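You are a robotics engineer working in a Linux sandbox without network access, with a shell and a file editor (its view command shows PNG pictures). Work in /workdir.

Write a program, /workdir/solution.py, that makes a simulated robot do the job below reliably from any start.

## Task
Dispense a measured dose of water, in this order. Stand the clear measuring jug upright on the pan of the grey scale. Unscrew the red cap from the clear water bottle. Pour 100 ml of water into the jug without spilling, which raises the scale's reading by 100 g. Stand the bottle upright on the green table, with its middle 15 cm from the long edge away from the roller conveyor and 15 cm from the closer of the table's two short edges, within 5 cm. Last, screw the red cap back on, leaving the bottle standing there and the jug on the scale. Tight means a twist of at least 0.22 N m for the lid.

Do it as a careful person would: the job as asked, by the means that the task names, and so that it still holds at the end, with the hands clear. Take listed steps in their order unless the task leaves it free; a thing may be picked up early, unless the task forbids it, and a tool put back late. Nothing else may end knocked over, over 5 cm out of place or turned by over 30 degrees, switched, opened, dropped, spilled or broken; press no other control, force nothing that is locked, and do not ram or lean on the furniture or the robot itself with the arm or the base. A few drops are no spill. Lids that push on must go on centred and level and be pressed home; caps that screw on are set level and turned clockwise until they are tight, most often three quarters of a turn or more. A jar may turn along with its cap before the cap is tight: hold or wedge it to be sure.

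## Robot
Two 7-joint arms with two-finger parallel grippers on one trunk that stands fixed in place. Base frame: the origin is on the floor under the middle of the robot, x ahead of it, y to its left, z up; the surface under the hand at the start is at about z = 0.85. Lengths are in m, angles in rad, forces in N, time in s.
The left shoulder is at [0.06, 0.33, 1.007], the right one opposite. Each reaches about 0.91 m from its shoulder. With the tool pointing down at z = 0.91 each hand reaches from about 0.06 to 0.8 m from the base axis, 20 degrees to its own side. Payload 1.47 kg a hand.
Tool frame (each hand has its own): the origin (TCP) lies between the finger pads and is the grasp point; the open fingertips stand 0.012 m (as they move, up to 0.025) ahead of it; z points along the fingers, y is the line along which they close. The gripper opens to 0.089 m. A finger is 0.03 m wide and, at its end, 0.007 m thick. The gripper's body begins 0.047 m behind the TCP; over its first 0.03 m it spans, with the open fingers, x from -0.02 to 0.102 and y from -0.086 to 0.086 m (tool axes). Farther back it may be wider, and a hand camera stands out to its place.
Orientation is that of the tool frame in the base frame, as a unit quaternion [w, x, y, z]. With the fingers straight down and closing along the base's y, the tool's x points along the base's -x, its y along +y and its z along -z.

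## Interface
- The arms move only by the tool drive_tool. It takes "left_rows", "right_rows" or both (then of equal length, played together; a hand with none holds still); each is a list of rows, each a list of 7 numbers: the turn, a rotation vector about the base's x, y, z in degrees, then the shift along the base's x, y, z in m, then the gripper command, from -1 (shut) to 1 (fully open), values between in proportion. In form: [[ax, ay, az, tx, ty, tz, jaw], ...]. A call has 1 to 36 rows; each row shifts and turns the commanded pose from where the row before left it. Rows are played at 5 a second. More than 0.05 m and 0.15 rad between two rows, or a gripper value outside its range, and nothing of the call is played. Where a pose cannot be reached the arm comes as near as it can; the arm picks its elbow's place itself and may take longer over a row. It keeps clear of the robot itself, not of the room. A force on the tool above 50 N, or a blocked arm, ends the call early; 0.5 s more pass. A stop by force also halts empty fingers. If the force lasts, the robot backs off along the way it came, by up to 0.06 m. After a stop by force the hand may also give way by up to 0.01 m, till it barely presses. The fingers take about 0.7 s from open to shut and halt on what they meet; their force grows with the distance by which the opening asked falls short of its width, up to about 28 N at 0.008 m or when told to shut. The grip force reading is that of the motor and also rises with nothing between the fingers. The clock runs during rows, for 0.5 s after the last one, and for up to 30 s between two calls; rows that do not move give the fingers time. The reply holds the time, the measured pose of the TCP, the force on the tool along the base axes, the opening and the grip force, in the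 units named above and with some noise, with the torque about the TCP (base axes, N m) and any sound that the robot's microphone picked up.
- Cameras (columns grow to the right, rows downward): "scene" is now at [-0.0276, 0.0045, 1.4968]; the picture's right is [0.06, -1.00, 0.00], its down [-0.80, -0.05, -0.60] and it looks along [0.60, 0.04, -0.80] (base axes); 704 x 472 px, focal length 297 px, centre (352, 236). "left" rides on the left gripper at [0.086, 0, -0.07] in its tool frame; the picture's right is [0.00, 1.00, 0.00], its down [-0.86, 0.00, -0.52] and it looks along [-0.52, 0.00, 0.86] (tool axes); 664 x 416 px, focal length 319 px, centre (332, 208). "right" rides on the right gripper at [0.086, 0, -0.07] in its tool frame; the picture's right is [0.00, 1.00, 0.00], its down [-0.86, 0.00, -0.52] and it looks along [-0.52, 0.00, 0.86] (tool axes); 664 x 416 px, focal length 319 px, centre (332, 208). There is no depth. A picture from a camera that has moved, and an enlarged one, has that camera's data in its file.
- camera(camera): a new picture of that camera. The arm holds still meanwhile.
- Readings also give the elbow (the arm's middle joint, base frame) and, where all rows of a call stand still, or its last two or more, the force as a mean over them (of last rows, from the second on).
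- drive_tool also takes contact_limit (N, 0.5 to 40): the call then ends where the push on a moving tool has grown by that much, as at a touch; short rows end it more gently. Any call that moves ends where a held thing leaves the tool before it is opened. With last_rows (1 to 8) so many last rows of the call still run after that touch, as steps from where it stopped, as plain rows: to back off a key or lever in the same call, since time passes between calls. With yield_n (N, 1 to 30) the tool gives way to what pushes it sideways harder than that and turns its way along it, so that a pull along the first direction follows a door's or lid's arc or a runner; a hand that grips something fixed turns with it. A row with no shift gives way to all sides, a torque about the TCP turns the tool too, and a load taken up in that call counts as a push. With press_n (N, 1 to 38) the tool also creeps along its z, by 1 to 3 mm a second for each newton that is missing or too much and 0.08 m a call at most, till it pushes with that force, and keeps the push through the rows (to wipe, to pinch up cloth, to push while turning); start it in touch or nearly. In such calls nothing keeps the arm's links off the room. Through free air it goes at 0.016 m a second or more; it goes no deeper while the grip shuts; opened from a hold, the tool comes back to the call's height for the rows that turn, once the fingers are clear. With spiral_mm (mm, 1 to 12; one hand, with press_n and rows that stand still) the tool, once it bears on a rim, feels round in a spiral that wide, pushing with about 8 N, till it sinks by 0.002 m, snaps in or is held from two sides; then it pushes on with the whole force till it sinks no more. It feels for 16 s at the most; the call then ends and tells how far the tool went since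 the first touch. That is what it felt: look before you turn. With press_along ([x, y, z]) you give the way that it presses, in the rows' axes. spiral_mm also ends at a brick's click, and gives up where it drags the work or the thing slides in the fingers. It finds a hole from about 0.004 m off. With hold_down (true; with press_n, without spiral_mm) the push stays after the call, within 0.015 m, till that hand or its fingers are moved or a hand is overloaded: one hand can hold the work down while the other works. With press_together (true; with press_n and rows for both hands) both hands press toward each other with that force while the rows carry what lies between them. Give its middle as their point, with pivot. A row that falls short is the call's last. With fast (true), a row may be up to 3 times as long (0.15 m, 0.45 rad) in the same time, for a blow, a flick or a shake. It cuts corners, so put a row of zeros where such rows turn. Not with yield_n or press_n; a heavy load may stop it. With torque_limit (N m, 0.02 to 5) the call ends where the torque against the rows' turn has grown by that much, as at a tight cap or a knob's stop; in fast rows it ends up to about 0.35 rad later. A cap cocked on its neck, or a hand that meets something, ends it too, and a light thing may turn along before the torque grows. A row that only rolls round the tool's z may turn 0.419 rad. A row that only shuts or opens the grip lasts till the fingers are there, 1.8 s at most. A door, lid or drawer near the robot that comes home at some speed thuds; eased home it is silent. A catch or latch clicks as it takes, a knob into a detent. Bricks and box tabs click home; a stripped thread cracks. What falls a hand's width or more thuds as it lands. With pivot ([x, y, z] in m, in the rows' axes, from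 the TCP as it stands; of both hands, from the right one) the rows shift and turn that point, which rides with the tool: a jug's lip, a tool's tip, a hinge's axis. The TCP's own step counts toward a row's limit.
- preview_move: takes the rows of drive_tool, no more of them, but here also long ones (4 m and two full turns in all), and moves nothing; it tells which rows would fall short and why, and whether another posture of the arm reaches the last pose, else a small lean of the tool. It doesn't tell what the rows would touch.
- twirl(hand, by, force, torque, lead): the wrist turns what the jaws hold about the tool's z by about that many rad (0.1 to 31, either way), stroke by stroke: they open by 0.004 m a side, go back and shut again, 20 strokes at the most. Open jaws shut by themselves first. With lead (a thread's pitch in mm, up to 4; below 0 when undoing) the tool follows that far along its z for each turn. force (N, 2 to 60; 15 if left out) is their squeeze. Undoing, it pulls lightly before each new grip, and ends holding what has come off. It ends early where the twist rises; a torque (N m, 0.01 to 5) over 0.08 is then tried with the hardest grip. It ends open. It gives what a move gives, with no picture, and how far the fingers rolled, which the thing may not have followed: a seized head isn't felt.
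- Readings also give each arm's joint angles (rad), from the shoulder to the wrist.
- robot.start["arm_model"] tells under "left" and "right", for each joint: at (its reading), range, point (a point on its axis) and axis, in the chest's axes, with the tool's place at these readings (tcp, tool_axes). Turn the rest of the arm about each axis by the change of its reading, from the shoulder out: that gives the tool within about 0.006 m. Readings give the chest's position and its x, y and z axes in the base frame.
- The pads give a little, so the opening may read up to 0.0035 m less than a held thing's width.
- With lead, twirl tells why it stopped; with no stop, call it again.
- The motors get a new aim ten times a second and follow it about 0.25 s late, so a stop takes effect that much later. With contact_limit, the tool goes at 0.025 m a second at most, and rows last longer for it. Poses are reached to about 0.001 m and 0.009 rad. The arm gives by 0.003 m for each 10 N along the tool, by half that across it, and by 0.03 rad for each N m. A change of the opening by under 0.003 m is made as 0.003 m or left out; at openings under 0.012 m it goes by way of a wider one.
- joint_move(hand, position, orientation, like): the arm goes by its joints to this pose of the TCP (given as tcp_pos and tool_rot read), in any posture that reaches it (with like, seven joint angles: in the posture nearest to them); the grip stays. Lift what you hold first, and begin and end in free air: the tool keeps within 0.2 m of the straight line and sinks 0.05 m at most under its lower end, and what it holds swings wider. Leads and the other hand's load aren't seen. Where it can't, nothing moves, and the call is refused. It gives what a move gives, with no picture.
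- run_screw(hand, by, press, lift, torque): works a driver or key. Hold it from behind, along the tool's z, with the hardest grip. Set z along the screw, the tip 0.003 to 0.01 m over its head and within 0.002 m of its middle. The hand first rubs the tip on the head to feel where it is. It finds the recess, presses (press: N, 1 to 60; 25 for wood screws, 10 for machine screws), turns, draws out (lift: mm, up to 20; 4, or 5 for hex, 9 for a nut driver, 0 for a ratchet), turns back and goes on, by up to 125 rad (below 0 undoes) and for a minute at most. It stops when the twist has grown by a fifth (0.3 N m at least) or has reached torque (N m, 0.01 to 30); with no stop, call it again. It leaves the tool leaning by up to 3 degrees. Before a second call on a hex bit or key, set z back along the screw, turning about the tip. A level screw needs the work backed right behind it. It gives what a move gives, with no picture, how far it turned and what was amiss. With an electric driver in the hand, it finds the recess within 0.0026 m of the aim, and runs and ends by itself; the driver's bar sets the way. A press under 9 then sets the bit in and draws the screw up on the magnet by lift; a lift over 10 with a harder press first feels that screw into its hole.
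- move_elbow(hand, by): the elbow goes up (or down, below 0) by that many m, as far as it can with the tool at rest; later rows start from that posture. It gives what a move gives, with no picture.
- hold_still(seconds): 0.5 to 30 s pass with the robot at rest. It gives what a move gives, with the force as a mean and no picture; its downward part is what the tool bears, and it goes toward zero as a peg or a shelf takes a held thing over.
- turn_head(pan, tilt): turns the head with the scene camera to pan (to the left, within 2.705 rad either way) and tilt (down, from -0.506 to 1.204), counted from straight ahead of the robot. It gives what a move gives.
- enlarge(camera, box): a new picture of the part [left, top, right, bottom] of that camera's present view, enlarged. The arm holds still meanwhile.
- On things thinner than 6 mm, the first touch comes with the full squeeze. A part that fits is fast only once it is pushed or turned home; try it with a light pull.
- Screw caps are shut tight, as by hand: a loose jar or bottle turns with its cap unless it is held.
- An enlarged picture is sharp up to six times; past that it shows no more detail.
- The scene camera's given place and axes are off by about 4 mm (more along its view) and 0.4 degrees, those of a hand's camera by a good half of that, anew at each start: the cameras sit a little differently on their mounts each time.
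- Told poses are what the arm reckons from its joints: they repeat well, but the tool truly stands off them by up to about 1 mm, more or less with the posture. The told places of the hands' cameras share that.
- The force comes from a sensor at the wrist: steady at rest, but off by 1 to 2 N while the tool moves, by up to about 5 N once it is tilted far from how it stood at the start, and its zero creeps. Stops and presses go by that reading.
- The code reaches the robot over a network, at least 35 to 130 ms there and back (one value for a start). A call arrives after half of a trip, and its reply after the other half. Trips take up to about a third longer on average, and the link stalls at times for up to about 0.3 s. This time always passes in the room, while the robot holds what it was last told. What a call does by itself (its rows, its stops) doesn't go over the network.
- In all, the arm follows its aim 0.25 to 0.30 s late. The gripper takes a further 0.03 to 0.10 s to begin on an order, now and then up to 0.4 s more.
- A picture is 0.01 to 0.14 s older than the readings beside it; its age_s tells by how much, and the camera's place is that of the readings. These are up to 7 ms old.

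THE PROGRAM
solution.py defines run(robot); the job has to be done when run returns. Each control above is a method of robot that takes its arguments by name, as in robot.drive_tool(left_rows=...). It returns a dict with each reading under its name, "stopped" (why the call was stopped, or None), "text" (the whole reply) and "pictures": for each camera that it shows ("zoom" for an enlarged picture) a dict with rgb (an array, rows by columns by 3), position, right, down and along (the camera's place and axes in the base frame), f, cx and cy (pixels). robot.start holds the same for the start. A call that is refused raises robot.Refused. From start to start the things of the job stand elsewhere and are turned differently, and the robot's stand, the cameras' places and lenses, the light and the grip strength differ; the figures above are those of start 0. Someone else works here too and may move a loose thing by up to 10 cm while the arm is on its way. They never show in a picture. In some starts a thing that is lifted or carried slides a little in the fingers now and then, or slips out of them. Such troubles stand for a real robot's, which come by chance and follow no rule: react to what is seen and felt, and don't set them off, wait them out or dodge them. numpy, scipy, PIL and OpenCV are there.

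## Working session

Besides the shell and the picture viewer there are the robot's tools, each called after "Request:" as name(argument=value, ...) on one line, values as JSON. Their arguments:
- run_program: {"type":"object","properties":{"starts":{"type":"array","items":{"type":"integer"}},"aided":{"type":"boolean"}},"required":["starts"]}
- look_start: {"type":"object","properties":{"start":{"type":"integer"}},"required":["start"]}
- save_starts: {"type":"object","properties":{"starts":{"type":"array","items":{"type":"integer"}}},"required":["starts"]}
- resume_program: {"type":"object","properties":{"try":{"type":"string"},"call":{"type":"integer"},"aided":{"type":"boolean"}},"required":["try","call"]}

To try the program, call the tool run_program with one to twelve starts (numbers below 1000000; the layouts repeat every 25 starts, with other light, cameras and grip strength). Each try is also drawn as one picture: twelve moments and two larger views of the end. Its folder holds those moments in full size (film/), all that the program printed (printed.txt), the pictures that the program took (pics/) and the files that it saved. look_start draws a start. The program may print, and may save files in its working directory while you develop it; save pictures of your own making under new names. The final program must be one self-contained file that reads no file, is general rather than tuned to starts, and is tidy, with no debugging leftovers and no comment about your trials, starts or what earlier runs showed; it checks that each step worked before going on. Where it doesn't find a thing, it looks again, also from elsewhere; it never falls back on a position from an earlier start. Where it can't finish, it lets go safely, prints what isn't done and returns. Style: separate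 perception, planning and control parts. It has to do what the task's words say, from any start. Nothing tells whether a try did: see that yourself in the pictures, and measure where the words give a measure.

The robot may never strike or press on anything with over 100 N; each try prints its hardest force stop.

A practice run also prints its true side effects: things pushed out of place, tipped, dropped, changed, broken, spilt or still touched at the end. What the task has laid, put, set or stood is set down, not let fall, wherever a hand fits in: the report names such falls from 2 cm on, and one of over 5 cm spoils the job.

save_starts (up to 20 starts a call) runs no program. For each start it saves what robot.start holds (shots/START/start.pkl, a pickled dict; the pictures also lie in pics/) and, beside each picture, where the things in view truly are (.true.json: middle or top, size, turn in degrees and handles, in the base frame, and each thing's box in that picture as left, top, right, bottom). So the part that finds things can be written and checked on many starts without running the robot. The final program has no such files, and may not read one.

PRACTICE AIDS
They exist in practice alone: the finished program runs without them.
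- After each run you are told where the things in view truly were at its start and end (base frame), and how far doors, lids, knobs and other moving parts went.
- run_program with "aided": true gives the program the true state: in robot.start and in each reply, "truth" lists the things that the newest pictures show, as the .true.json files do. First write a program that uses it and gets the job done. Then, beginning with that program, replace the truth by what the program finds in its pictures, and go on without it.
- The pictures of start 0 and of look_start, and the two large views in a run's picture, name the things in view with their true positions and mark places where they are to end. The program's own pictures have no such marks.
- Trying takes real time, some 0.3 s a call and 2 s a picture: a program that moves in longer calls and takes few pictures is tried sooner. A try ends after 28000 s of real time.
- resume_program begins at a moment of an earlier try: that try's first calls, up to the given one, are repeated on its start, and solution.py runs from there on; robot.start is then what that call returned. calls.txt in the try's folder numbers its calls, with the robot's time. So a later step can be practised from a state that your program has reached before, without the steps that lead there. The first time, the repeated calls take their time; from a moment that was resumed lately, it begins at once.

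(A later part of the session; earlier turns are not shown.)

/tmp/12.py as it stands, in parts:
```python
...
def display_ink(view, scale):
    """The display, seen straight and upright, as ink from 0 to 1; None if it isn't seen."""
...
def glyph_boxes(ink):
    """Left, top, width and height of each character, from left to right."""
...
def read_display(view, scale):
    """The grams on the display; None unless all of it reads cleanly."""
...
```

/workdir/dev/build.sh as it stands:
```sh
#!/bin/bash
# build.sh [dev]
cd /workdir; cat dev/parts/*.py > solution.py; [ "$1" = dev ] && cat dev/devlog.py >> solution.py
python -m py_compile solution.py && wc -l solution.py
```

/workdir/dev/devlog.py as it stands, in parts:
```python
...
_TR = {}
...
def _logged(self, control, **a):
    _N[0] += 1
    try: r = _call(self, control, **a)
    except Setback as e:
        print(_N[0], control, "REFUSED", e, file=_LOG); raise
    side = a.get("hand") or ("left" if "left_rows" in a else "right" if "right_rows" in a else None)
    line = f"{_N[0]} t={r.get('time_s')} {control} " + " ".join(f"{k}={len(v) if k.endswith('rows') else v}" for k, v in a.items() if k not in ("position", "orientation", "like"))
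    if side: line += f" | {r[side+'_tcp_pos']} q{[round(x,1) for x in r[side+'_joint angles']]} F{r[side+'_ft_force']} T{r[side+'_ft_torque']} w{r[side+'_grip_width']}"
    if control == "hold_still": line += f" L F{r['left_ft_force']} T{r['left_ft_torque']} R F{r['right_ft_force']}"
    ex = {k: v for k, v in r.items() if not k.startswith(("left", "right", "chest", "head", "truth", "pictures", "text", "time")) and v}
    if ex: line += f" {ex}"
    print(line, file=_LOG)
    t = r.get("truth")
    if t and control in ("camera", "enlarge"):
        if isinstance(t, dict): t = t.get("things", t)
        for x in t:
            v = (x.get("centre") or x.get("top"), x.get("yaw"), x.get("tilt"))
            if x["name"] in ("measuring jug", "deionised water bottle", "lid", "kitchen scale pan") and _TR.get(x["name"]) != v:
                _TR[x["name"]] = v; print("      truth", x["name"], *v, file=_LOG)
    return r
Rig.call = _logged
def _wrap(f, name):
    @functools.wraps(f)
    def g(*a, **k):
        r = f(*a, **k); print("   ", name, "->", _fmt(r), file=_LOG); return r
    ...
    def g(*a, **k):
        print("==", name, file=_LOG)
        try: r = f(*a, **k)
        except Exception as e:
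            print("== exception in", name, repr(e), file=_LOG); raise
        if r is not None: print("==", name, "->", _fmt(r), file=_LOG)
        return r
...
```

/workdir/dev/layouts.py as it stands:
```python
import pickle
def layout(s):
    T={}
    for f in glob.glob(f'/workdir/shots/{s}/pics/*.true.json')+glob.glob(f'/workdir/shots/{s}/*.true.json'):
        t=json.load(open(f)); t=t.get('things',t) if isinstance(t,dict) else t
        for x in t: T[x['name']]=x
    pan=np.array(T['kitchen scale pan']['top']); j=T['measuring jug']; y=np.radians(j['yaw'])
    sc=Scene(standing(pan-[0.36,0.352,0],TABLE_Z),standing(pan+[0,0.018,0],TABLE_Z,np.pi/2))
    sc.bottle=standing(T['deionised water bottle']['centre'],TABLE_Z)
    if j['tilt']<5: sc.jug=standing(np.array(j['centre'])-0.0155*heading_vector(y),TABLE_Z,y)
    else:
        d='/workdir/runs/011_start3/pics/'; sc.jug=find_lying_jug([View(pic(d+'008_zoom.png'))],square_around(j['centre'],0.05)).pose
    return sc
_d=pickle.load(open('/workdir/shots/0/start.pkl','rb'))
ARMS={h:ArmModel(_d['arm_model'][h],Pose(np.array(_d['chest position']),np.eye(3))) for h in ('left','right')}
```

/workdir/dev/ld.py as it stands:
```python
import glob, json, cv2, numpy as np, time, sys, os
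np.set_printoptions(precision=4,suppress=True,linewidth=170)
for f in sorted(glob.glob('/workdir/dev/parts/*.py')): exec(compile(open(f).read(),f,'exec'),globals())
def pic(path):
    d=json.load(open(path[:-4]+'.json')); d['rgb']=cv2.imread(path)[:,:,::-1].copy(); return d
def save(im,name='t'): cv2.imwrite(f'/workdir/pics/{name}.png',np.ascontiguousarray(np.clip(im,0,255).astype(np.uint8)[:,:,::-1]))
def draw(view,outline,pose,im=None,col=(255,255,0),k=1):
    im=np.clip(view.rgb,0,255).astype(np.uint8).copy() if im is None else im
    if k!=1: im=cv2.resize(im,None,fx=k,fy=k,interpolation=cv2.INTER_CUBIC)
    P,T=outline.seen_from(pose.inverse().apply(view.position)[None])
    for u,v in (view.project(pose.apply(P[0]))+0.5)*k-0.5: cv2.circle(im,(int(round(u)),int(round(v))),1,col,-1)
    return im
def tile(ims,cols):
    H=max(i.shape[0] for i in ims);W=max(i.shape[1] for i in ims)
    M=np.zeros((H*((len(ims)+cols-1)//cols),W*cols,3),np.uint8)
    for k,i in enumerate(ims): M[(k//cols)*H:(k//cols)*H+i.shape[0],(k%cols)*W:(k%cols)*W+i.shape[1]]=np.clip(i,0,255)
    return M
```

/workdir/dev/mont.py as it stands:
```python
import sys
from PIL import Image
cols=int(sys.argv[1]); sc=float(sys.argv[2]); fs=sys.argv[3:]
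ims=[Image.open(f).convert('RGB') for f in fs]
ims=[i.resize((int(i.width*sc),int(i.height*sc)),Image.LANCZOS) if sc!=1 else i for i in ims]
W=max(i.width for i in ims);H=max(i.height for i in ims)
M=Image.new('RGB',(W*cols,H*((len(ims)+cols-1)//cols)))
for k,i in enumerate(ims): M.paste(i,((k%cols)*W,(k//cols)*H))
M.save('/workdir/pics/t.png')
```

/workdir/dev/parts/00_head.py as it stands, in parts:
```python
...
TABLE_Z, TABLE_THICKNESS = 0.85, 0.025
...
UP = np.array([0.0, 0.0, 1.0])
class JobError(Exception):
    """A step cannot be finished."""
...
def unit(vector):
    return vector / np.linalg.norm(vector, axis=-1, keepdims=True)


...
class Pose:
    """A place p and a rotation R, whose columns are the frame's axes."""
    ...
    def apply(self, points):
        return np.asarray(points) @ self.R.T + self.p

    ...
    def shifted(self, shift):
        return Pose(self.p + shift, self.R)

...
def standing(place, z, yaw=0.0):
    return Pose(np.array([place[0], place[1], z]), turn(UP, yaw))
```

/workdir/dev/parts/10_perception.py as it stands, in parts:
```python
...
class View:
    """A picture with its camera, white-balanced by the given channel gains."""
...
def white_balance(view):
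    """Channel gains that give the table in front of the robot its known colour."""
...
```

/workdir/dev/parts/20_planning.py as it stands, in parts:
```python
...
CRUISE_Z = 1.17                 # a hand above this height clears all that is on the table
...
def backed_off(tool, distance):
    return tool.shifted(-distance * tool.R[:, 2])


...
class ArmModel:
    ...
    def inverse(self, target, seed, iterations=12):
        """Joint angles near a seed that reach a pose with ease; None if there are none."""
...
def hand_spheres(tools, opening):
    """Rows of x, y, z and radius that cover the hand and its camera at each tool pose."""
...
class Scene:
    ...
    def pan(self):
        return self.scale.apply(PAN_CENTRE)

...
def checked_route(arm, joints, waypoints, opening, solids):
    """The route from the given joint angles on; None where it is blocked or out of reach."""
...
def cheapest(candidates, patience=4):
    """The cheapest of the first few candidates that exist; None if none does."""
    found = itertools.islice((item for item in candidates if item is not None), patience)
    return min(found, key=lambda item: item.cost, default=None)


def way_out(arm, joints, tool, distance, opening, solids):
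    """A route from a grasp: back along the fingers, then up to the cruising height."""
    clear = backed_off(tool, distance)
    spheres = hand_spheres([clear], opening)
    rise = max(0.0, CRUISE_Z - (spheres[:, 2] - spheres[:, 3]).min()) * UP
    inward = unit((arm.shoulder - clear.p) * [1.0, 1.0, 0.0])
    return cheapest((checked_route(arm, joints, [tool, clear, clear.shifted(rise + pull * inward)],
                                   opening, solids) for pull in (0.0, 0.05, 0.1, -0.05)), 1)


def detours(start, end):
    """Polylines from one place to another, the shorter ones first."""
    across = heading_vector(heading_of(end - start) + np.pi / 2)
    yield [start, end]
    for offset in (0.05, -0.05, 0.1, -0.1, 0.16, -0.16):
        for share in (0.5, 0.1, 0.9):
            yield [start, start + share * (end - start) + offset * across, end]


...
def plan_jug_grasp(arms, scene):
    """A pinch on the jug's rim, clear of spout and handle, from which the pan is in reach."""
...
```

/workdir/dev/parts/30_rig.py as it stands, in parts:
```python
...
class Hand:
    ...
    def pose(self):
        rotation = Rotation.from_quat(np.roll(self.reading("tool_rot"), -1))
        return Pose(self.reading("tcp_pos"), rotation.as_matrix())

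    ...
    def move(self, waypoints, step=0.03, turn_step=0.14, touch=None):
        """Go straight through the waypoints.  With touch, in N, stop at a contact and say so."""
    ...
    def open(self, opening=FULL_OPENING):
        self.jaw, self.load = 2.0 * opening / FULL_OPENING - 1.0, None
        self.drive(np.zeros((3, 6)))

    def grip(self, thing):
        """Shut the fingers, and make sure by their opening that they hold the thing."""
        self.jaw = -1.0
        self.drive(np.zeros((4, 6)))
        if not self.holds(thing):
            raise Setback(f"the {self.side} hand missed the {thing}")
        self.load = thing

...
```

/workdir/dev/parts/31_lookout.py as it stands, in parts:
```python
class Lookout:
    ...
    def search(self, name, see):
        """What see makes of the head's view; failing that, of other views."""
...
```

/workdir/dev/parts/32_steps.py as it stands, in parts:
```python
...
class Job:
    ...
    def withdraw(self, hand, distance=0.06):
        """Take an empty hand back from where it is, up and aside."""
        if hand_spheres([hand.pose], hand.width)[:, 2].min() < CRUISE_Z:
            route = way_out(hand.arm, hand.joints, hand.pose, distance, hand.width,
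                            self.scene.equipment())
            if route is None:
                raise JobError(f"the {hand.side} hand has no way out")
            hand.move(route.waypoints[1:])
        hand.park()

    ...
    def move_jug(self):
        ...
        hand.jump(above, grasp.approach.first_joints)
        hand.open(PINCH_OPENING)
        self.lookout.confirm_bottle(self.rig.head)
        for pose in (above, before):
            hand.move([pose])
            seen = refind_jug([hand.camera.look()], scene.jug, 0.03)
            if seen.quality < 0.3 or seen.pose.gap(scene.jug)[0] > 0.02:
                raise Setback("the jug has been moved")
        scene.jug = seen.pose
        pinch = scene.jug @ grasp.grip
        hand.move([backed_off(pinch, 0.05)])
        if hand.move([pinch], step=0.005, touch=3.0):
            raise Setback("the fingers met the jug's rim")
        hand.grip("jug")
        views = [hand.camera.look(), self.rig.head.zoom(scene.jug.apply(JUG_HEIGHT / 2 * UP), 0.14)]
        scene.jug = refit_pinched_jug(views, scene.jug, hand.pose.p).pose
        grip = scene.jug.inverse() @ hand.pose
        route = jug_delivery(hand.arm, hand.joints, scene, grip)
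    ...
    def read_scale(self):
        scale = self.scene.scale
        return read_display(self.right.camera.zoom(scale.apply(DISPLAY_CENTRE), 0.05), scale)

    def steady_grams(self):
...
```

```bash
cd /workdir; cat > /tmp/a.py <<'E'
exec(open('/workdir/dev/ld.py').read()); exec(open('/workdir/dev/layouts.py').read())
for s in range(25):
    sc=layout(s); print(s,'pan',sc.pan[:2].round(2),'jug',sc.jug.p[:2].round(2),round(np.degrees(sc.jug.yaw)),'bottle',sc.bottle.p[:2].round(2), 'rel', (sc.jug.p-sc.pan)[:2].round(2),(sc.bottle.p-sc.pan)[:2].round(2))
sc=layout(3); g=plan_jug_grasp(ARMS,sc); print(g.side,g.cost,g.grip.p,np.degrees(g.grip.tilt),g.approach.first_joints,g.approach.last_joints)
for w in g.approach.waypoints: print(w.p,w.R[:,2],w.R[:,0])
print(ARMS['left'].limits.T, ARMS['right'].limits.T)
E
python /tmp/a.py
```

```text
0 pan [ 0.6  -0.05] jug [0.28 0.09] 89 bottle [ 0.43 -0.12] rel [-0.32  0.13] [-0.17 -0.07]
1 pan [0.65 0.05] jug [0.4  0.23] -88 bottle [ 0.39 -0.19] rel [-0.25  0.18] [-0.26 -0.24]
2 pan [ 0.65 -0.05] jug [0.41 0.14] 120 bottle [ 0.46 -0.28] rel [-0.24  0.19] [-0.19 -0.23]
3 pan [0.65 0.  ] jug [0.57 0.22] 137 bottle [ 0.44 -0.01] rel [-0.08  0.22] [-0.21 -0.01]
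4 pan [0.7 0. ] jug [0.42 0.17] -60 bottle [ 0.49 -0.1 ] rel [-0.28  0.17] [-0.21 -0.1 ]
5 pan [0.65 0.  ] jug [0.37 0.17] 24 bottle [ 0.46 -0.21] rel [-0.28  0.17] [-0.19 -0.21]
6 pan [0.65 0.05] jug [0.44 0.17] -12 bottle [ 0.48 -0.09] rel [-0.21  0.12] [-0.17 -0.14]
7 pan [0.65 0.  ] jug [0.58 0.26] -95 bottle [ 0.47 -0.09] rel [-0.07  0.26] [-0.18 -0.09]
8 pan [0.6 0. ] jug [0.38 0.06] 89 bottle [ 0.45 -0.23] rel [-0.22  0.06] [-0.15 -0.23]
9 pan [0.65 0.  ] jug [0.43 0.26] -140 bottle [0.45 0.01] rel [-0.22  0.26] [-0.2   0.01]
10 pan [ 0.7  -0.05] jug [0.51 0.22] 4 bottle [ 0.49 -0.31] rel [-0.19  0.27] [-0.21 -0.26]
11 pan [0.65 0.05] jug [0.39 0.24] -55 bottle [ 0.43 -0.09] rel [-0.26  0.19] [-0.22 -0.14]
12 pan [0.65 0.05] jug [0.43 0.17] 103 bottle [ 0.41 -0.15] rel [-0.22  0.12] [-0.24 -0.2 ]
13 pan [0.65 0.05] jug [0.47 0.2 ] -176 bottle [ 0.4  -0.02] rel [-0.18  0.15] [-0.26 -0.07]
14 pan [0.7  0.05] jug [0.49 0.15] 48 bottle [ 0.45 -0.22] rel [-0.21  0.1 ] [-0.25 -0.27]
15 pan [ 0.6  -0.05] jug [0.48 0.17] 13 bottle [ 0.34 -0.04] rel [-0.12  0.22] [-0.26  0.  ]
16 pan [0.65 0.  ] jug [0.38 0.05] -165 bottle [ 0.43 -0.21] rel [-0.27  0.05] [-0.22 -0.21]
17 pan [0.6  0.05] jug [0.36 0.1 ] -158 bottle [ 0.39 -0.08] rel [-0.24  0.04] [-0.21 -0.13]
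18 pan [0.65 0.  ] jug [0.4  0.25] -168 bottle [ 0.43 -0.13] rel [-0.25  0.25] [-0.22 -0.13]
19 pan [ 0.65 -0.05] jug [0.43 0.11] -125 bottle [ 0.48 -0.15] rel [-0.22  0.16] [-0.17 -0.1 ]
20 pan [0.7 0. ] jug [0.41 0.13] 27 bottle [ 0.43 -0.22] rel [-0.29  0.13] [-0.27 -0.22]
21 pan [ 0.65 -0.05] jug [0.39 0.21] -8 bottle [ 0.46 -0.25] rel [-0.26  0.25] [-0.19 -0.2 ]
22 pan [0.7 0. ] jug [0.56 0.24] 42 bottle [ 0.53 -0.19] rel [-0.14  0.24] [-0.17 -0.19]
23 pan [ 0.6  -0.05] jug [0.4  0.07] 147 bottle [ 0.46 -0.1 ] rel [-0.2   0.12] [-0.14 -0.05]
24 pan [0.7 0. ] jug [0.44 0.15] 123 bottle [ 0.58 -0.16] rel [-0.26  0.15] [-0.12 -0.16]
left 4.137738749016049 [ 0.     -0.0559  0.122 ] 139.8384641783596 [ 0.2173 -0.9521  0.44    2.5886 -1.6916  0.6499  0.9051] [-0.248   0.2345  1.134   2.7997 -2.2257  1.7998  1.6995]
[0.4074 0.1454 1.266 ] [0.9725 0.1324 0.1917] [ 0.0379 -0.9018  0.4304]
[0.4074 0.1454 0.9451] [0.9725 0.1324 0.1917] [ 0.0379 -0.9018  0.4304]
[0.4658 0.1533 0.9566] [0.9725 0.1324 0.1917] [ 0.0379 -0.9018  0.4304]
[[-2.9043 -1.8746 -2.9043  0.0976 -2.9043 -1.5081 -2.9043]
 [ 2.9043  1.9095  2.9043  3.0091  2.9043  2.9567  2.9043]] [[-2.9043 -1.8746 -2.9043  0.0976 -2.9043 -1.5081 -2.9043]
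 [ 2.9043  1.9095  2.9043  3.0091  2.9043  2.9567  2.9043]]
```

```bash
cd /workdir; python - <<'E'
import re
p='dev/parts/20_planning.py'; s=open(p).read()
old=s[s.index('def way_out('):s.index('def detours(')]
new='''def exit_waypoints(arm, tool, distance, opening, pull):
    """From a grasp back along the fingers, then up, and by pull towards the shoulder."""
    clear = backed_off(tool, distance)
    spheres = hand_spheres([clear], opening)
    rise = max(0.0, CRUISE_Z - (spheres[:, 2] - spheres[:, 3]).min()) * UP
    inward = unit((arm.shoulder - clear.p) * [1.0, 1.0, 0.0])
    return [tool, clear, clear.shifted(rise + pull * inward)]


def way_out(arm, joints, tool, distance, opening, solids):
    """A route from a grasp to the cruising height; None if there is none."""
    exits = (exit_waypoints(arm, tool, distance, opening, pull) for pull in (0, 0.05, 0.1, -0.05))
    return cheapest((checked_route(arm, joints, way, opening, solids) for way in exits), 1)


'''
open(p,'w').write(s.replace(old,new))
p='dev/parts/32_steps.py'; s=open(p).read()
s=s.replace('''            if route is None:
                raise JobError(f"the {hand.side} hand has no way out")
            hand.move(route.waypoints[1:])
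''','''            plain = exit_waypoints(hand.arm, hand.pose, distance, hand.width, 0.05)
            hand.move((route.waypoints if route else plain)[1:])
''')
s=s.replace('''        scene.jug = seen.pose
        pinch''','''        scene.jug = Pose(seen.pose.p, scene.jug.R)
        pinch''')
open(p,'w').write(s)
p='dev/devlog.py'; s=open(p).read()
old=s[s.index('    t = r.get("truth")'):s.index('    return r\nRig.call')]
new='''    t = r.get("truth")
    if t:
        if isinstance(t, dict): t = t.get("things", t)
        for x in t:
            v = (x.get("centre") or x.get("top"), x.get("yaw"), x.get("tilt"))
            short = {"measuring jug": "jug", "deionised water bottle": "bottle", "lid": "cap", "kitchen scale pan": "pan"}.get(x["name"])
            if short and _TR.get(x["name"]) != v:
                _TR[x["name"]] = v
                held = [h for h in self.hands.values() if h.load == short]
                extra = f" INHAND {held[0].pose.inverse().apply(np.array(v[0], float)).round(4)}" if held else ""
                print("      truth", short, *v, extra, file=_LOG)
'''
open(p,'w').write(s.replace(old,new))
E
dev/build.sh dev; python -c "import solution"; rm -f log.txt
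```

```text
1810 solution.py
```

Request:
run_program(starts=[4,10,11,12,13,14,15,16,17,18,19,20], aided=true)

```text
start 4: the program ran to its end; ended at 322 s after 271 calls; force stops 0; side effects: none; picture: runs/016_start4/film.png
truly, at the start (base frame, m): measuring jug middle [0.423, 0.158, 0.922], turned -60.0 degrees; kitchen scale pan top [0.7, 0.002, 0.868], turned 180.0 degrees; deionised water bottle middle [0.491, -0.1, 0.971], turned 99.0 degrees; deburring table top [0.5, 0.13, 0.85], turned 180.0 degrees; lid middle [0.491, -0.1, 1.085], turned 99.0 degrees
truly, at the end (base frame, m): measuring jug middle [0.711, -0.01, 0.94], turned -43.0 degrees; kitchen scale pan top [0.7, 0.002, 0.868], turned 180.0 degrees; deionised water bottle middle [0.487, -0.202, 0.971], turned 84.0 degrees; deburring table top [0.5, 0.13, 0.85], turned 180.0 degrees; lid middle [0.487, -0.202, 1.086], turned -131.0 degrees
truly, parts that move: kitchen scale tare button slides from 0 (shut) to 2 (open) mm: -0 at the start, -0 to -0 on the way, -0 at the end; abrasive disc turns from 0 (shut) to 360 (open) degrees: 0 at the start, 0 to 0 on the way, 0 at the end; deburrer switch turns from 0 (shut) to 60 (open) degrees: 0 at the start, 0 to 0 on the way, 0 at the end
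Poured 99 g.
All steps are done.

start 10: the program ran to its end; ended at 298 s after 275 calls; force stops 0; side effects: none; picture: runs/016_start10/film.png
truly, at the start (base frame, m): measuring jug middle [0.523, 0.226, 0.922], turned 4.0 degrees; kitchen scale pan top [0.7, -0.048, 0.868], turned 180.0 degrees; deionised water bottle middle [0.494, -0.309, 0.971], turned -81.0 degrees; deburring table top [0.5, 0.08, 0.85], turned 180.0 degrees; lid middle [0.494, -0.309, 1.085], turned -81.0 degrees
truly, at the end (base frame, m): measuring jug middle [0.708, -0.043, 0.94], turned 15.0 degrees; kitchen scale pan top [0.7, -0.048, 0.868], turned 180.0 degrees; deionised water bottle middle [0.488, -0.248, 0.971], turned -78.0 degrees; deburring table top [0.5, 0.08, 0.85], turned 180.0 degrees; lid middle [0.488, -0.248, 1.086], turned -168.0 degrees
truly, parts that move: kitchen scale tare button slides from 0 (shut) to 2 (open) mm: -0 at the start, -0 to -0 on the way, -0 at the end; deburrer switch turns from 0 (shut) to 60 (open) degrees: 0 at the start, 0 to 0 on the way, 0 at the end; abrasive disc turns from 0 (shut) to 360 (open) degrees: 0 at the start, 0 to 0 on the way, 0 at the end
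Poured 101 g.
All steps are done.

start 11: the program ran to its end; ended at 328 s after 350 calls; force stops 0; side effects: none; picture: runs/016_start11/film.png
truly, at the start (base frame, m): measuring jug middle [0.398, 0.229, 0.922], turned -55.0 degrees; kitchen scale pan top [0.65, 0.052, 0.868], turned 180.0 degrees; deionised water bottle middle [0.433, -0.089, 0.971], turned 61.0 degrees; deburring table top [0.45, 0.18, 0.85], turned -180.0 degrees; lid middle [0.433, -0.089, 1.085], turned 60.0 degrees; kitchen scale tare button middle [0.595, 0.156, 0.869], slid to -0.0 (shut 0.0, open 0.002)
truly, at the end (base frame, m): measuring jug middle [0.654, 0.041, 0.94], turned -48.0 degrees; kitchen scale pan top [0.65, 0.052, 0.868], turned 180.0 degrees; deionised water bottle middle [0.442, -0.159, 0.971], turned 57.0 degrees; deburring table top [0.45, 0.18, 0.85], turned -180.0 degrees; lid middle [0.442, -0.159, 1.085], turned -160.0 degrees
truly, parts that move: kitchen scale tare button slides from 0 (shut) to 2 (open) mm: -0 at the start, -0 to -0 on the way, -0 at the end; abrasive disc turns from 0 (shut) to 360 (open) degrees: 0 at the start, 0 to 0 on the way, 0 at the end
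Poured 102 g.
All steps are done.

start 12: the program ran to its end; ended at 301 s after 295 calls; force stops 0; side effects: none; picture: runs/016_start12/film.png
truly, at the start (base frame, m): measuring jug middle [0.429, 0.183, 0.922], turned 103.0 degrees; kitchen scale pan top [0.65, 0.052, 0.868], turned 180.0 degrees; deionised water bottle middle [0.414, -0.15, 0.971], turned 124.0 degrees; deburring table top [0.45, 0.18, 0.85], turned 180.0 degrees; lid middle [0.414, -0.15, 1.085], turned 124.0 degrees
truly, at the end (base frame, m): measuring jug middle [0.63, 0.059, 0.94], turned 150.0 degrees; kitchen scale pan top [0.65, 0.052, 0.868], turned 180.0 degrees; deionised water bottle middle [0.432, -0.151, 0.971], turned 126.0 degrees; deburring table top [0.45, 0.18, 0.85], turned 180.0 degrees; lid middle [0.432, -0.151, 1.086], turned 39.0 degrees
truly, parts that move: kitchen scale tare button slides from 0 (shut) to 2 (open) mm: -0 at the start, -0 to -0 on the way, -0 at the end; abrasive disc turns from 0 (shut) to 360 (open) degrees: 0 at the start, 0 to 0 on the way, 0 at the end; deburrer switch turns from 0 (shut) to 60 (open) degrees: 0 at the start, 0 to 0 on the way, 0 at the end
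Poured 100 g.
All steps are done.

start 13: the program ran to its end; ended at 317 s after 349 calls; force stops 0; side effects: none; picture: runs/016_start13/film.png
truly, at the start (base frame, m): measuring jug middle [0.455, 0.203, 0.922], turned -176.0 degrees; kitchen scale pan top [0.65, 0.052, 0.868], turned 180.0 degrees; deionised water bottle middle [0.395, -0.02, 0.971], turned -77.0 degrees; deburring table top [0.45, 0.18, 0.85], turned 180.0 degrees; lid middle [0.395, -0.02, 1.085], turned -77.0 degrees
truly, at the end (base frame, m): measuring jug middle [0.635, 0.044, 0.94], turned -179.0 degrees; kitchen scale pan top [0.65, 0.052, 0.868], turned 180.0 degrees; deionised water bottle middle [0.435, -0.157, 0.971], turned -86.0 degrees; deburring table top [0.45, 0.18, 0.85], turned 180.0 degrees; lid middle [0.435, -0.157, 1.086], turned 61.0 degrees
truly, parts that move: kitchen scale tare button slides from 0 (shut) to 2 (open) mm: -0 at the start, -0 to -0 on the way, -0 at the end; abrasive disc turns from 0 (shut) to 360 (open) degrees: 0 at the start, 0 to 0 on the way, 0 at the end; deburrer switch turns from 0 (shut) to 60 (open) degrees: 0 at the start, 0 to 0 on the way, 0 at the end
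Poured 99 g.
All steps are done.

start 14: the program ran to its end; ended at 300 s after 337 calls; force stops 0; side effects: none; picture: runs/016_start14/film.png
truly, at the start (base frame, m): measuring jug middle [0.496, 0.166, 0.922], turned 48.0 degrees; kitchen scale pan top [0.7, 0.052, 0.868], turned 180.0 degrees; deionised water bottle middle [0.454, -0.219, 0.971], turned -18.0 degrees; deburring table top [0.5, 0.18, 0.85], turned 180.0 degrees; lid middle [0.454, -0.219, 1.085], turned -18.0 degrees
truly, at the end (base frame, m): measuring jug middle [0.706, 0.056, 0.94], turned 28.0 degrees; kitchen scale pan top [0.7, 0.052, 0.868], turned 180.0 degrees; deionised water bottle middle [0.488, -0.15, 0.971], turned -12.0 degrees; deburring table top [0.5, 0.18, 0.85], turned 180.0 degrees; lid middle [0.488, -0.15, 1.086], turned -116.0 degrees
truly, parts that move: kitchen scale tare button slides from 0 (shut) to 2 (open) mm: -0 at the start, -0 to -0 on the way, -0 at the end; abrasive disc turns from 0 (shut) to 360 (open) degrees: 0 at the start, 0 to 0 on the way, 0 at the end
Poured 99 g.
All steps are done.

start 15: the program ran to its end; ended at 148 s after 85 calls; force stops 0; side effects: white spirit is still touched; white spirit/cap is still touched; picture: runs/016_start15/film.png
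truly, at the start (base frame, m): measuring jug middle [0.492, 0.174, 0.922], turned 13.0 degrees; kitchen scale pan top [0.6, -0.048, 0.868], turned 180.0 degrees; deionised water bottle middle [0.344, -0.045, 0.971], turned 95.0 degrees; deburring table top [0.4, 0.08, 0.85], turned 180.0 degrees; lid middle [0.344, -0.045, 1.085], turned 95.0 degrees; silver tube sample middle [0.441, 0.348, 0.87], turned -83.0 degrees; kitchen scale tare button middle [0.545, 0.056, 0.869], slid to -0.0 (shut 0.0, open 0.002)
truly, at the end (base frame, m): measuring jug middle [0.615, -0.045, 0.94], turned 6.0 degrees; kitchen scale pan top [0.6, -0.048, 0.868], turned 180.0 degrees; deionised water bottle middle [0.345, -0.045, 0.972], turned 96.0 degrees; deburring table top [0.4, 0.08, 0.85], turned 180.0 degrees; lid middle [0.463, -0.039, 1.247], turned -43.0 degrees; kitchen scale tare button middle [0.545, 0.056, 0.869], slid to -0.0 (shut 0.0, open 0.002); kitchen scale middle [0.6, -0.03, 0.859], turned 180.0 degrees; silver tube sample middle [0.441, 0.348, 0.87], turned -83.0 degrees
truly, parts that move: kitchen scale tare button slides from 0 (shut) to 2 (open) mm: -0 at the start, -0 to -0 on the way, -0 at the end; abrasive disc turns from 0 (shut) to 360 (open) degrees: 0 at the start, 0 to 0 on the way, 0 at the end; deburrer switch turns from 0 (shut) to 60 (open) degrees: 0 at the start, 0 to 0 on the way, 0 at the end
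Stopped: the left hand can't tip the bottle over the jug. Not done: pour the water; stand the bottle in its place; screw the cap on; clear the hands.

start 16: the program ran to its end; ended at 321 s after 255 calls; force stops 0; side effects: none; picture: runs/016_start16/film.png
truly, at the start (base frame, m): measuring jug middle [0.368, 0.047, 0.922], turned -165.0 degrees; kitchen scale pan top [0.65, 0.002, 0.868], turned 180.0 degrees; deionised water bottle middle [0.426, -0.21, 0.971], turned 144.0 degrees; deburring table top [0.45, 0.13, 0.85], turned 180.0 degrees; lid middle [0.426, -0.21, 1.085], turned 144.0 degrees; kitchen scale tare button middle [0.595, 0.106, 0.869], slid to -0.0 (shut 0.0, open 0.002)
truly, at the end (base frame, m): measuring jug middle [0.636, 0.001, 0.94], turned 179.0 degrees; kitchen scale pan top [0.65, 0.002, 0.868], turned 180.0 degrees; deionised water bottle middle [0.444, -0.2, 0.971], turned 140.0 degrees; deburring table top [0.45, 0.13, 0.85], turned 180.0 degrees; lid middle [0.444, -0.2, 1.086], turned -87.0 degrees
truly, parts that move: kitchen scale tare button slides from 0 (shut) to 2 (open) mm: -0 at the start, -0 to -0 on the way, -0 at the end; abrasive disc turns from 0 (shut) to 360 (open) degrees: 0 at the start, 0 to 0 on the way, 0 at the end
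Poured 100 g.
All steps are done.

start 17: the program ran to its end; ended at 161 s after 94 calls; force stops 0; side effects: white spirit is still touched; white spirit/cap is still touched; picture: runs/016_start17/film.png
truly, at the start (base frame, m): measuring jug middle [0.35, 0.09, 0.922], turned -158.0 degrees; kitchen scale pan top [0.6, 0.052, 0.868], turned 180.0 degrees; deionised water bottle middle [0.391, -0.079, 0.971], turned -58.0 degrees; deburring table top [0.4, 0.18, 0.85], turned 180.0 degrees; lid middle [0.391, -0.079, 1.085], turned -58.0 degrees; kitchen scale tare button middle [0.545, 0.156, 0.869], slid to -0.0 (shut 0.0, open 0.002); kitchen scale middle [0.6, 0.07, 0.859], turned 180.0 degrees
truly, at the end (base frame, m): measuring jug middle [0.589, 0.067, 0.94], turned 174.0 degrees; kitchen scale pan top [0.6, 0.052, 0.868], turned 180.0 degrees; deionised water bottle middle [0.391, -0.08, 0.971], turned -59.0 degrees; deburring table top [0.4, 0.18, 0.85], turned 180.0 degrees; lid middle [0.366, 0.059, 1.246], turned 148.0 degrees; kitchen scale middle [0.6, 0.07, 0.859], turned 180.0 degrees; kitchen scale tare button middle [0.545, 0.156, 0.869], slid to -0.0 (shut 0.0, open 0.002)
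truly, parts that move: kitchen scale tare button slides from 0 (shut) to 2 (open) mm: -0 at the start, -0 to -0 on the way, -0 at the end; abrasive disc turns from 0 (shut) to 360 (open) degrees: 0 at the start, 0 to 0 on the way, 0 at the end; deburrer switch turns from 0 (shut) to 60 (open) degrees: 0 at the start, 0 to 0 on the way, 0 at the end
Stopped: the scale's display can't be read. Not done: pour the water; stand the bottle in its place; screw the cap on; clear the hands.

start 18: the program ran to its end; ended at 318 s after 300 calls; force stops 0; side effects: none; picture: runs/016_start18/film.png
truly, at the start (base frame, m): measuring jug middle [0.384, 0.249, 0.922], turned -168.0 degrees; kitchen scale pan top [0.65, 0.002, 0.868], turned 180.0 degrees; deionised water bottle middle [0.432, -0.128, 0.971], turned -162.0 degrees; deburring table top [0.45, 0.13, 0.85], turned -180.0 degrees; lid middle [0.432, -0.128, 1.085], turned -162.0 degrees
truly, at the end (base frame, m): measuring jug middle [0.633, -0.006, 0.94], turned -164.0 degrees; kitchen scale pan top [0.65, 0.002, 0.868], turned -180.0 degrees; deionised water bottle middle [0.435, -0.2, 0.971], turned -165.0 degrees; deburring table top [0.45, 0.13, 0.85], turned -180.0 degrees; lid middle [0.435, -0.2, 1.086], turned 120.0 degrees
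truly, parts that move: kitchen scale tare button slides from 0 (shut) to 2 (open) mm: -0 at the start, -0 to -0 on the way, -0 at the end; deburrer switch turns from 0 (shut) to 60 (open) degrees: 0 at the start, 0 to 0 on the way, 0 at the end; abrasive disc turns from 0 (shut) to 360 (open) degrees: 0 at the start, 0 to 0 on the way, 0 at the end
Trying again: the jug has been moved.
Poured 100 g.
All steps are done.

start 19: the program ran to its end; ended at 309 s after 322 calls; force stops 0; side effects: none; picture: runs/016_start19/film.png
truly, at the start (base frame, m): measuring jug middle [0.424, 0.098, 0.922], turned -125.0 degrees; kitchen scale pan top [0.65, -0.048, 0.868], turned 180.0 degrees; deionised water bottle middle [0.484, -0.147, 0.971], turned 4.0 degrees; deburring table top [0.45, 0.08, 0.85], turned 180.0 degrees; lid middle [0.484, -0.147, 1.085], turned 4.0 degrees
truly, at the end (base frame, m): measuring jug middle [0.636, -0.056, 0.94], turned -149.0 degrees; kitchen scale pan top [0.65, -0.048, 0.868], turned 180.0 degrees; deionised water bottle middle [0.44, -0.247, 0.971], turned -11.0 degrees; deburring table top [0.45, 0.08, 0.85], turned 180.0 degrees; lid middle [0.44, -0.247, 1.086], turned 122.0 degrees
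truly, parts that move: kitchen scale tare button slides from 0 (shut) to 2 (open) mm: -0 at the start, -0 to -0 on the way, -0 at the end; abrasive disc turns from 0 (shut) to 360 (open) degrees: 0 at the start, 0 to 0 on the way, 0 at the end; deburrer switch turns from 0 (shut) to 60 (open) degrees: 0 at the start, 0 to 0 on the way, 0 at the end
Poured 99 g.
All steps are done.

start 20: the program ran to its end; ended at 306 s after 331 calls; force stops 0; side effects: none; picture: runs/016_start20/film.png
truly, at the start (base frame, m): measuring jug middle [0.427, 0.136, 0.922], turned 27.0 degrees; kitchen scale pan top [0.7, 0.002, 0.868], turned 180.0 degrees; deionised water bottle middle [0.427, -0.219, 0.971], turned -46.0 degrees; deburring table top [0.5, 0.13, 0.85], turned 180.0 degrees; lid middle [0.427, -0.219, 1.085], turned -46.0 degrees
truly, at the end (base frame, m): measuring jug middle [0.708, 0.007, 0.94], turned 14.0 degrees; kitchen scale pan top [0.7, 0.002, 0.868], turned 180.0 degrees; deionised water bottle middle [0.493, -0.191, 0.971], turned -40.0 degrees; deburring table top [0.5, 0.13, 0.85], turned 180.0 degrees; lid middle [0.493, -0.191, 1.086], turned -132.0 degrees
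truly, parts that move: kitchen scale tare button slides from 0 (shut) to 2 (open) mm: -0 at the start, -0 to -0 on the way, -0 at the end; abrasive disc turns from 0 (shut) to 360 (open) degrees: 0 at the start, 0 to 0 on the way, 0 at the end
Poured 99 g.
All steps are done.
```

```bash
cd /workdir; for s in 15 17; do echo "### $s"; sed -n '/^== pour$/,$p' runs/016_start$s/log.txt | cut -c1-210 | grep -v hold_still | head -24; done; grep -c INHAND runs/016_start*/log.txt; grep INHAND runs/016_start10/log.txt | awk 'NR%6==1' | cut -c1-120 | head -30
```

```text
### 15
== pour
== watch_scale
79 t=143.7 joint_move hand=right | [0.4544, -0.0456, 1.2612] q[0.5, -0.3, 0.0, 1.8, 0.1, 1.1, -0.1] F[0.7, 0.1, -0.9] T[0.03, 0.04, 0.04] w0.0344
      truth cap [0.463, -0.039, 1.246] -44.0 35  INHAND [0.0002 0.0005 0.0187]
      truth cap [0.463, -0.039, 1.247] -43.0 35  INHAND [0.0006 0.0005 0.0178]
== steady_grams
82 t=None enlarge camera=right box=[304, 106, 368, 170]
    read_display -> 160
84 t=None enlarge camera=right box=[304, 106, 368, 170]
    read_display -> 160
== steady_grams -> 160
== watch_scale -> 160
85 t=None enlarge camera=right box=[302, 70, 496, 264]
    find_upright_jug -> S(P([ 0.6025 -0.0466  0.868 ] yaw 5 tilt 0) q=0.66)
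== exception in pour JobError("the left hand can't tip the bottle over the jug")
### 17
== pour
== watch_scale
79 t=144.9 joint_move hand=right | [0.4595, 0.0675, 1.2606] q[0.6, -0.1, 0.2, 1.5, -0.1, 1.1, 0.1] F[0.3, -1.0, -0.1] T[0.11, 0.01, 0.08] w0.0344
      truth cap [0.468, 0.074, 1.246] 158.0 35  INHAND [0.0004 0.0004 0.0181]
== steady_grams
82 t=None enlarge camera=right box=[307, 108, 370, 171]
    read_display -> None
83 t=148.6 joint_move hand=right | [0.3998, 0.0882, 1.2603] q[0.7, -0.2, 0.2, 1.6, -0.1, 1.1, 0.2] F[0.2, -0.7, -0.1] T[0.07, 0.01, 0.08] w0.0344
      truth cap [0.408, 0.095, 1.246] 158.0 35  INHAND [0.0005 0.     0.0178]
== steady_grams
86 t=None enlarge camera=right box=[341, 88, 404, 151]
    read_display -> None
87 t=153.2 joint_move hand=right | [0.5294, 0.0963, 1.2409] q[0.6, 0.2, 0.2, 1.3, -0.1, 1.1, 0.1] F[0.1, -0.9, -0.2] T[0.1, 0.0, 0.08] w0.0344
      truth cap [0.538, 0.103, 1.226] 158.0 35  INHAND [0.0004 0.0004 0.0185]
== steady_grams
90 t=None enlarge camera=right box=[291, 149, 358, 216]
    read_display -> None
91 t=158.0 joint_move hand=right | [0.3572, 0.0533, 1.261] q[0.7, -0.3, 0.3, 1.7, -0.2, 1.2, 0.5] F[0.3, -1.0, 0.2] T[0.1, 0.04, 0.11] w0.0344
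      truth cap [0.367, 0.059, 1.247] 148.0 35  INHAND [ 0.0013 -0.      0.018 ]
      truth cap [0.366, 0.059, 1.246] 148.0 35  INHAND [ 0.0002 -0.0002  0.0183]
== steady_grams
94 t=None enlarge camera=right box=[313, 50, 376, 113]
    read_display -> None
== exception in watch_scale JobError("the scale's display can't be read")
runs/016_start10/log.txt:353
runs/016_start11/log.txt:518
runs/016_start12/log.txt:398
runs/016_start13/log.txt:510
runs/016_start14/log.txt:481
runs/016_start15/log.txt:7
runs/016_start16/log.txt:317
runs/016_start17/log.txt:15
runs/016_start18/log.txt:376
runs/016_start19/log.txt:489
runs/016_start20/log.txt:487
runs/016_start4/log.txt:359
      truth jug [0.709, -0.044, 0.968] 14.0 1  INHAND [0.0073 0.0518 0.0542]
      truth cap [0.56, -0.037, 1.247] 139.0 35  INHAND [0.0008 0.0016 0.0184]
      truth bottle [0.653, -0.179, 1.041] -39.0 74  INHAND [-0.0068  0.0005 -0.0002]
      truth cap [0.561, -0.038, 1.247] 139.0 34  INHAND [0.0013 0.0023 0.0182]
      truth cap [0.97, -0.29, 1.065] -90.0 0  INHAND [0.0201 0.4588 0.2531]
      truth bottle [0.653, -0.181, 1.047] -31.0 80  INHAND [-0.0066 -0.0002 -0.0001]
      truth cap [0.561, -0.038, 1.247] 139.0 34  INHAND [0.0013 0.0023 0.0182]
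      truth cap [0.561, -0.038, 1.247] 139.0 34  INHAND [0.0013 0.0023 0.0183]
      truth cap [0.97, -0.29, 1.065] -90.0 0  INHAND [0.0201 0.4588 0.253 ]
      truth cap [0.561, -0.038, 1.247] 139.0 34  INHAND [0.0013 0.0023 0.0183]
      truth cap [0.97, -0.29, 1.065] -90.0 0  INHAND [0.0201 0.4588 0.2531]
      truth bottle [0.653, -0.181, 1.05] -26.0 83  INHAND [-0.0065  0.0007 -0.0004]
      truth bottle [0.653, -0.181, 1.051] -26.0 83  INHAND [-0.0067  0.0003 -0.0002]
      truth cap [0.561, -0.038, 1.247] 139.0 34  INHAND [0.0013 0.0023 0.0182]
      truth cap [0.97, -0.29, 1.065] -90.0 0  INHAND [0.0201 0.4588 0.2531]
      truth cap [0.561, -0.038, 1.247] 139.0 34  INHAND [0.0013 0.0023 0.0183]
      truth cap [0.561, -0.038, 1.247] 139.0 34  INHAND [0.0014 0.0024 0.0183]
      truth cap [0.561, -0.038, 1.247] 139.0 34  INHAND [0.0013 0.0023 0.0183]
      truth bottle [0.654, -0.181, 1.054] -23.0 85  INHAND [-0.0071 -0.0003  0.0005]
      truth cap [0.561, -0.038, 1.247] 139.0 34  INHAND [0.0014 0.0024 0.0183]
      truth cap [0.97, -0.29, 1.065] -90.0 0  INHAND [0.0201 0.4589 0.2532]
      truth cap [0.97, -0.29, 1.065] -90.0 0  INHAND [0.0201 0.4589 0.2532]
      truth cap [0.97, -0.29, 1.065] -90.0 0  INHAND [0.0201 0.4589 0.2532]
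      truth cap [0.97, -0.29, 1.065] -90.0 0  INHAND [0.0201 0.4589 0.2532]
      truth cap [0.97, -0.29, 1.065] -90.0 0  INHAND [0.0201 0.4589 0.2532]
      truth cap [0.97, -0.29, 1.065] -90.0 0  INHAND [0.0201 0.4589 0.2532]
      truth cap [0.97, -0.29, 1.065] -90.0 0  INHAND [0.0201 0.4589 0.2532]
      truth cap [0.97, -0.29, 1.065] -90.0 0  INHAND [0.0201 0.4589 0.2532]
      truth cap [0.97, -0.29, 1.065] -90.0 0  INHAND [0.0201 0.4589 0.2532]
      truth cap [0.97, -0.29, 1.065] -90.0 0  INHAND [0.0201 0.4589 0.2532]
```

```bash
cd /workdir; sed -i 's/if short and _TR.get/if short and v[0][0] < 0.85 and _TR.get/' dev/devlog.py; cat > dev/slides.py <<'E'
import sys,re,numpy as np
for d in sys.argv[1:]:
    last={}; out=[]; step=''; call=''
    for l in open(d+'/log.txt'):
        if l.startswith('=='): step=l.split()[1]
        elif l[0].isdigit(): call=l.split()[0]
        m=re.search(r'truth (\w+) \[([^\]]*)\] (\S+) (\S+)\s+INHAND \[([^\]]*)\]',l)
        if m and float(m[2].split(',')[0])<0.85:
            v=np.array(m[5].split(),float); k=m[1]
            if k in last and np.abs(v-last[k]).max()>0.0035: out.append(f"{k}@{call}/{step} d={np.round((v-last[k])*1000)} tilt {m[4]}"); last[k]=v
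            last.setdefault(k,v)
    print(d,'; '.join(out[:8]))
E
python dev/slides.py runs/016_start*; ls runs/016_start17/pics/*.png | tail -4; python dev/mont.py 4 0.5 $(ls runs/016_start17/pics/*.png | tail -4); cat dev/parts/12_display.py | cut -c1-140
```

```text
runs/016_start10 cap@88/watch_scale d=[ 2.  4. -0.] tilt 34
runs/016_start11 
runs/016_start12 
runs/016_start13 cap@78/see_held_cap d=[-1. -1. -7.] tilt 1; cap@330/sight_neck d=[-0.  1. -6.] tilt 2
runs/016_start14 
runs/016_start15 
runs/016_start16 
runs/016_start17 
runs/016_start18 cap@271/hover d=[-0. -1. -4.] tilt 0
runs/016_start19 cap@79/watch_scale d=[-1. -4. -2.] tilt 35
runs/016_start20 
runs/016_start4 
runs/016_start17/pics/098_zoom.png
runs/016_start17/pics/103_zoom.png
runs/016_start17/pics/107_zoom.png
runs/016_start17/pics/112_zoom.png

# ---- The scale's display -------------------------------------------------------------

GLYPH_SIZE = (7, 10)            # columns and rows of ink levels from 0 to 9
GLYPHS = [
    "0389830188489149303945920296691019669101965920296493049418858810389830",
    "0278400388850044384000038400003840000384000038400003840023586325888886",
    "0478840387578347203850000485000288100388300388200187100058755536888886",
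    "0478740387478336103840000483003784000368710000285571028648747840478750",
    "0005970002998000678800392880185088058108808644884888899800008800000870",
    "3888883495333149300005956520598898334204960000297451039659758931588740",
    "0278840188579239401315923310687898169515956920196493029618847930279840",
    "6888896355569600005820002950000781000395000069200018800002960000385000",
    "0588851486269458303953851593058885027646836820286681028748525951578851",
    "0489720397488169203946910296595159618987860133295131049329758810488720",
]
DISPLAY_STEP = 0.0002


def display_ink(view, scale):
    """The display, seen straight and upright, as ink from 0 to 1; None if it isn't seen."""
    rows, columns = np.meshgrid(np.arange(-0.024, 0.024, DISPLAY_STEP),
                                np.arange(-0.044, 0.044, DISPLAY_STEP), indexing="ij")
    points = scale.apply(DISPLAY_CENTRE + np.dstack([rows, columns, np.zeros_like(rows)]))
    image = view.sample(view.rgb, points)
    r, g, b = cv2.GaussianBlur(image, (0, 0), 2.0).transpose(2, 0, 1)
    height, width = (np.array(DISPLAY_SIZE) / DISPLAY_STEP).astype(int)
    glow = np.clip(2 * g - r - b, -10.0, 40.0) * (g > 0.7 * np.percentile(g, 80))
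    sums = cv2.matchTemplate(np.float32(glow), np.ones((height, width), np.float32),
                             cv2.TM_CCORR)
    top, left = np.unravel_index(np.argmax(sums), sums.shape)
    grey = image[top + 2:top + height - 6, left + 8:left + width - 8].mean(axis=2)
    paper, black = np.percentile(grey, 70), np.percentile(grey, 1)
    return np.clip((paper - grey) / (paper - black), 0, 1) if black < 0.65 * paper else None


def glyph_boxes(ink):
    """Left, top, width and height of each character, from left to right."""
    _, _, stats, _ = cv2.connectedComponentsWithStats((ink > 0.55).astype(np.uint8))
    boxes = []
    for left, top, width, height, _ in sorted(map(tuple, stats[1:])):
        if 0.011 < height * DISPLAY_STEP < 0.018:
            count = max(1, round(width / height / 0.75))
            boxes += [(left + k * width / count, top, width / count, height)
                      for k in range(count)]
    return boxes


def glyph_image(ink, box):
    left, top, width, height = box
    patch = cv2.getRectSubPix(ink, (round(0.75 * height), int(height)),
                              (left + (width - 1) / 2, top + (height - 1) / 2))
    return cv2.resize(patch, GLYPH_SIZE, interpolation=cv2.INTER_AREA).ravel()


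def read_display(view, scale):
    """The grams on the display; None unless all of it reads cleanly."""
    ink = display_ink(view, scale)
    boxes = [] if ink is None else glyph_boxes(ink)
    if not 2 <= len(boxes) <= 5:
        return None
    digits, unit_sign = boxes[:-1], boxes[-1]
    off_centre = (digits[0][0] + unit_sign[0] + unit_sign[2] - ink.shape[1]) / 2 * DISPLAY_STEP
    if unit_sign[1] < digits[-1][1] + 0.12 * digits[-1][3] or abs(off_centre) > 0.003:
        return None
    patterns = np.array([[int(level) for level in glyph] for glyph in GLYPHS], float)
    grams = 0
    for box in digits:
        likeness = np.corrcoef(glyph_image(ink, box), patterns)[0, 1:]
        if not likeness.max() > 0.85:
            return None
        grams = 10 * grams + int(np.argmax(likeness))
    return grams
```

View /workdir/pics/t.png

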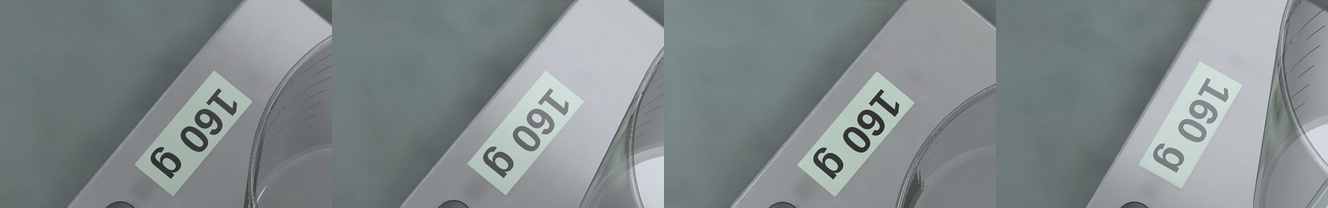

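```bash
cd /workdir; grep -n "find_scale" runs/016_start17/log.txt; cat > /tmp/a.py <<'E'
exec(open('/workdir/dev/ld.py').read())
d='/workdir/runs/016_start17/pics/'
g=white_balance(View(pic(d+'000_right.png')));print(g)
import re
l=[x for x in open('/workdir/runs/016_start17/log.txt') if 'find_scale' in x][-1]
v=[float(x) for x in re.findall(r'-?[\d.]+',l)]; sc=standing(v,TABLE_Z,np.radians(v[3]))
ims=[]
for f in ['098','103','107','112']:
    vw=View(pic(d+f+'_zoom.png'),g); ink=display_ink(vw,sc); print(glyph_boxes(ink),read_display(vw,sc)); ims.append(np.dstack([ink*255]*3))
save(tile(ims,4))
E
python /tmp/a.py
```

```text
15:    find_scale -> S(P([0.6038 0.0833 0.85  ] yaw 89 tilt 0) q=0.76)
17:    find_scale -> S(P([0.6026 0.083  0.85  ] yaw 89 tilt 0) q=0.85)
57:    find_scale -> S(P([0.6023 0.0829 0.85  ] yaw 89 tilt 0) q=0.80)
[1.0014 1.0283 0.9704]
[(np.float64(212.0), np.int32(0), np.float64(51.0), np.int32(70))] None
[(np.float64(211.0), np.int32(0), np.float64(51.0), np.int32(70))] None
[(np.float64(212.0), np.int32(0), np.float64(51.0), np.int32(71))] None
[(np.float64(212.0), np.int32(0), np.float64(51.0), np.int32(71))] None
```

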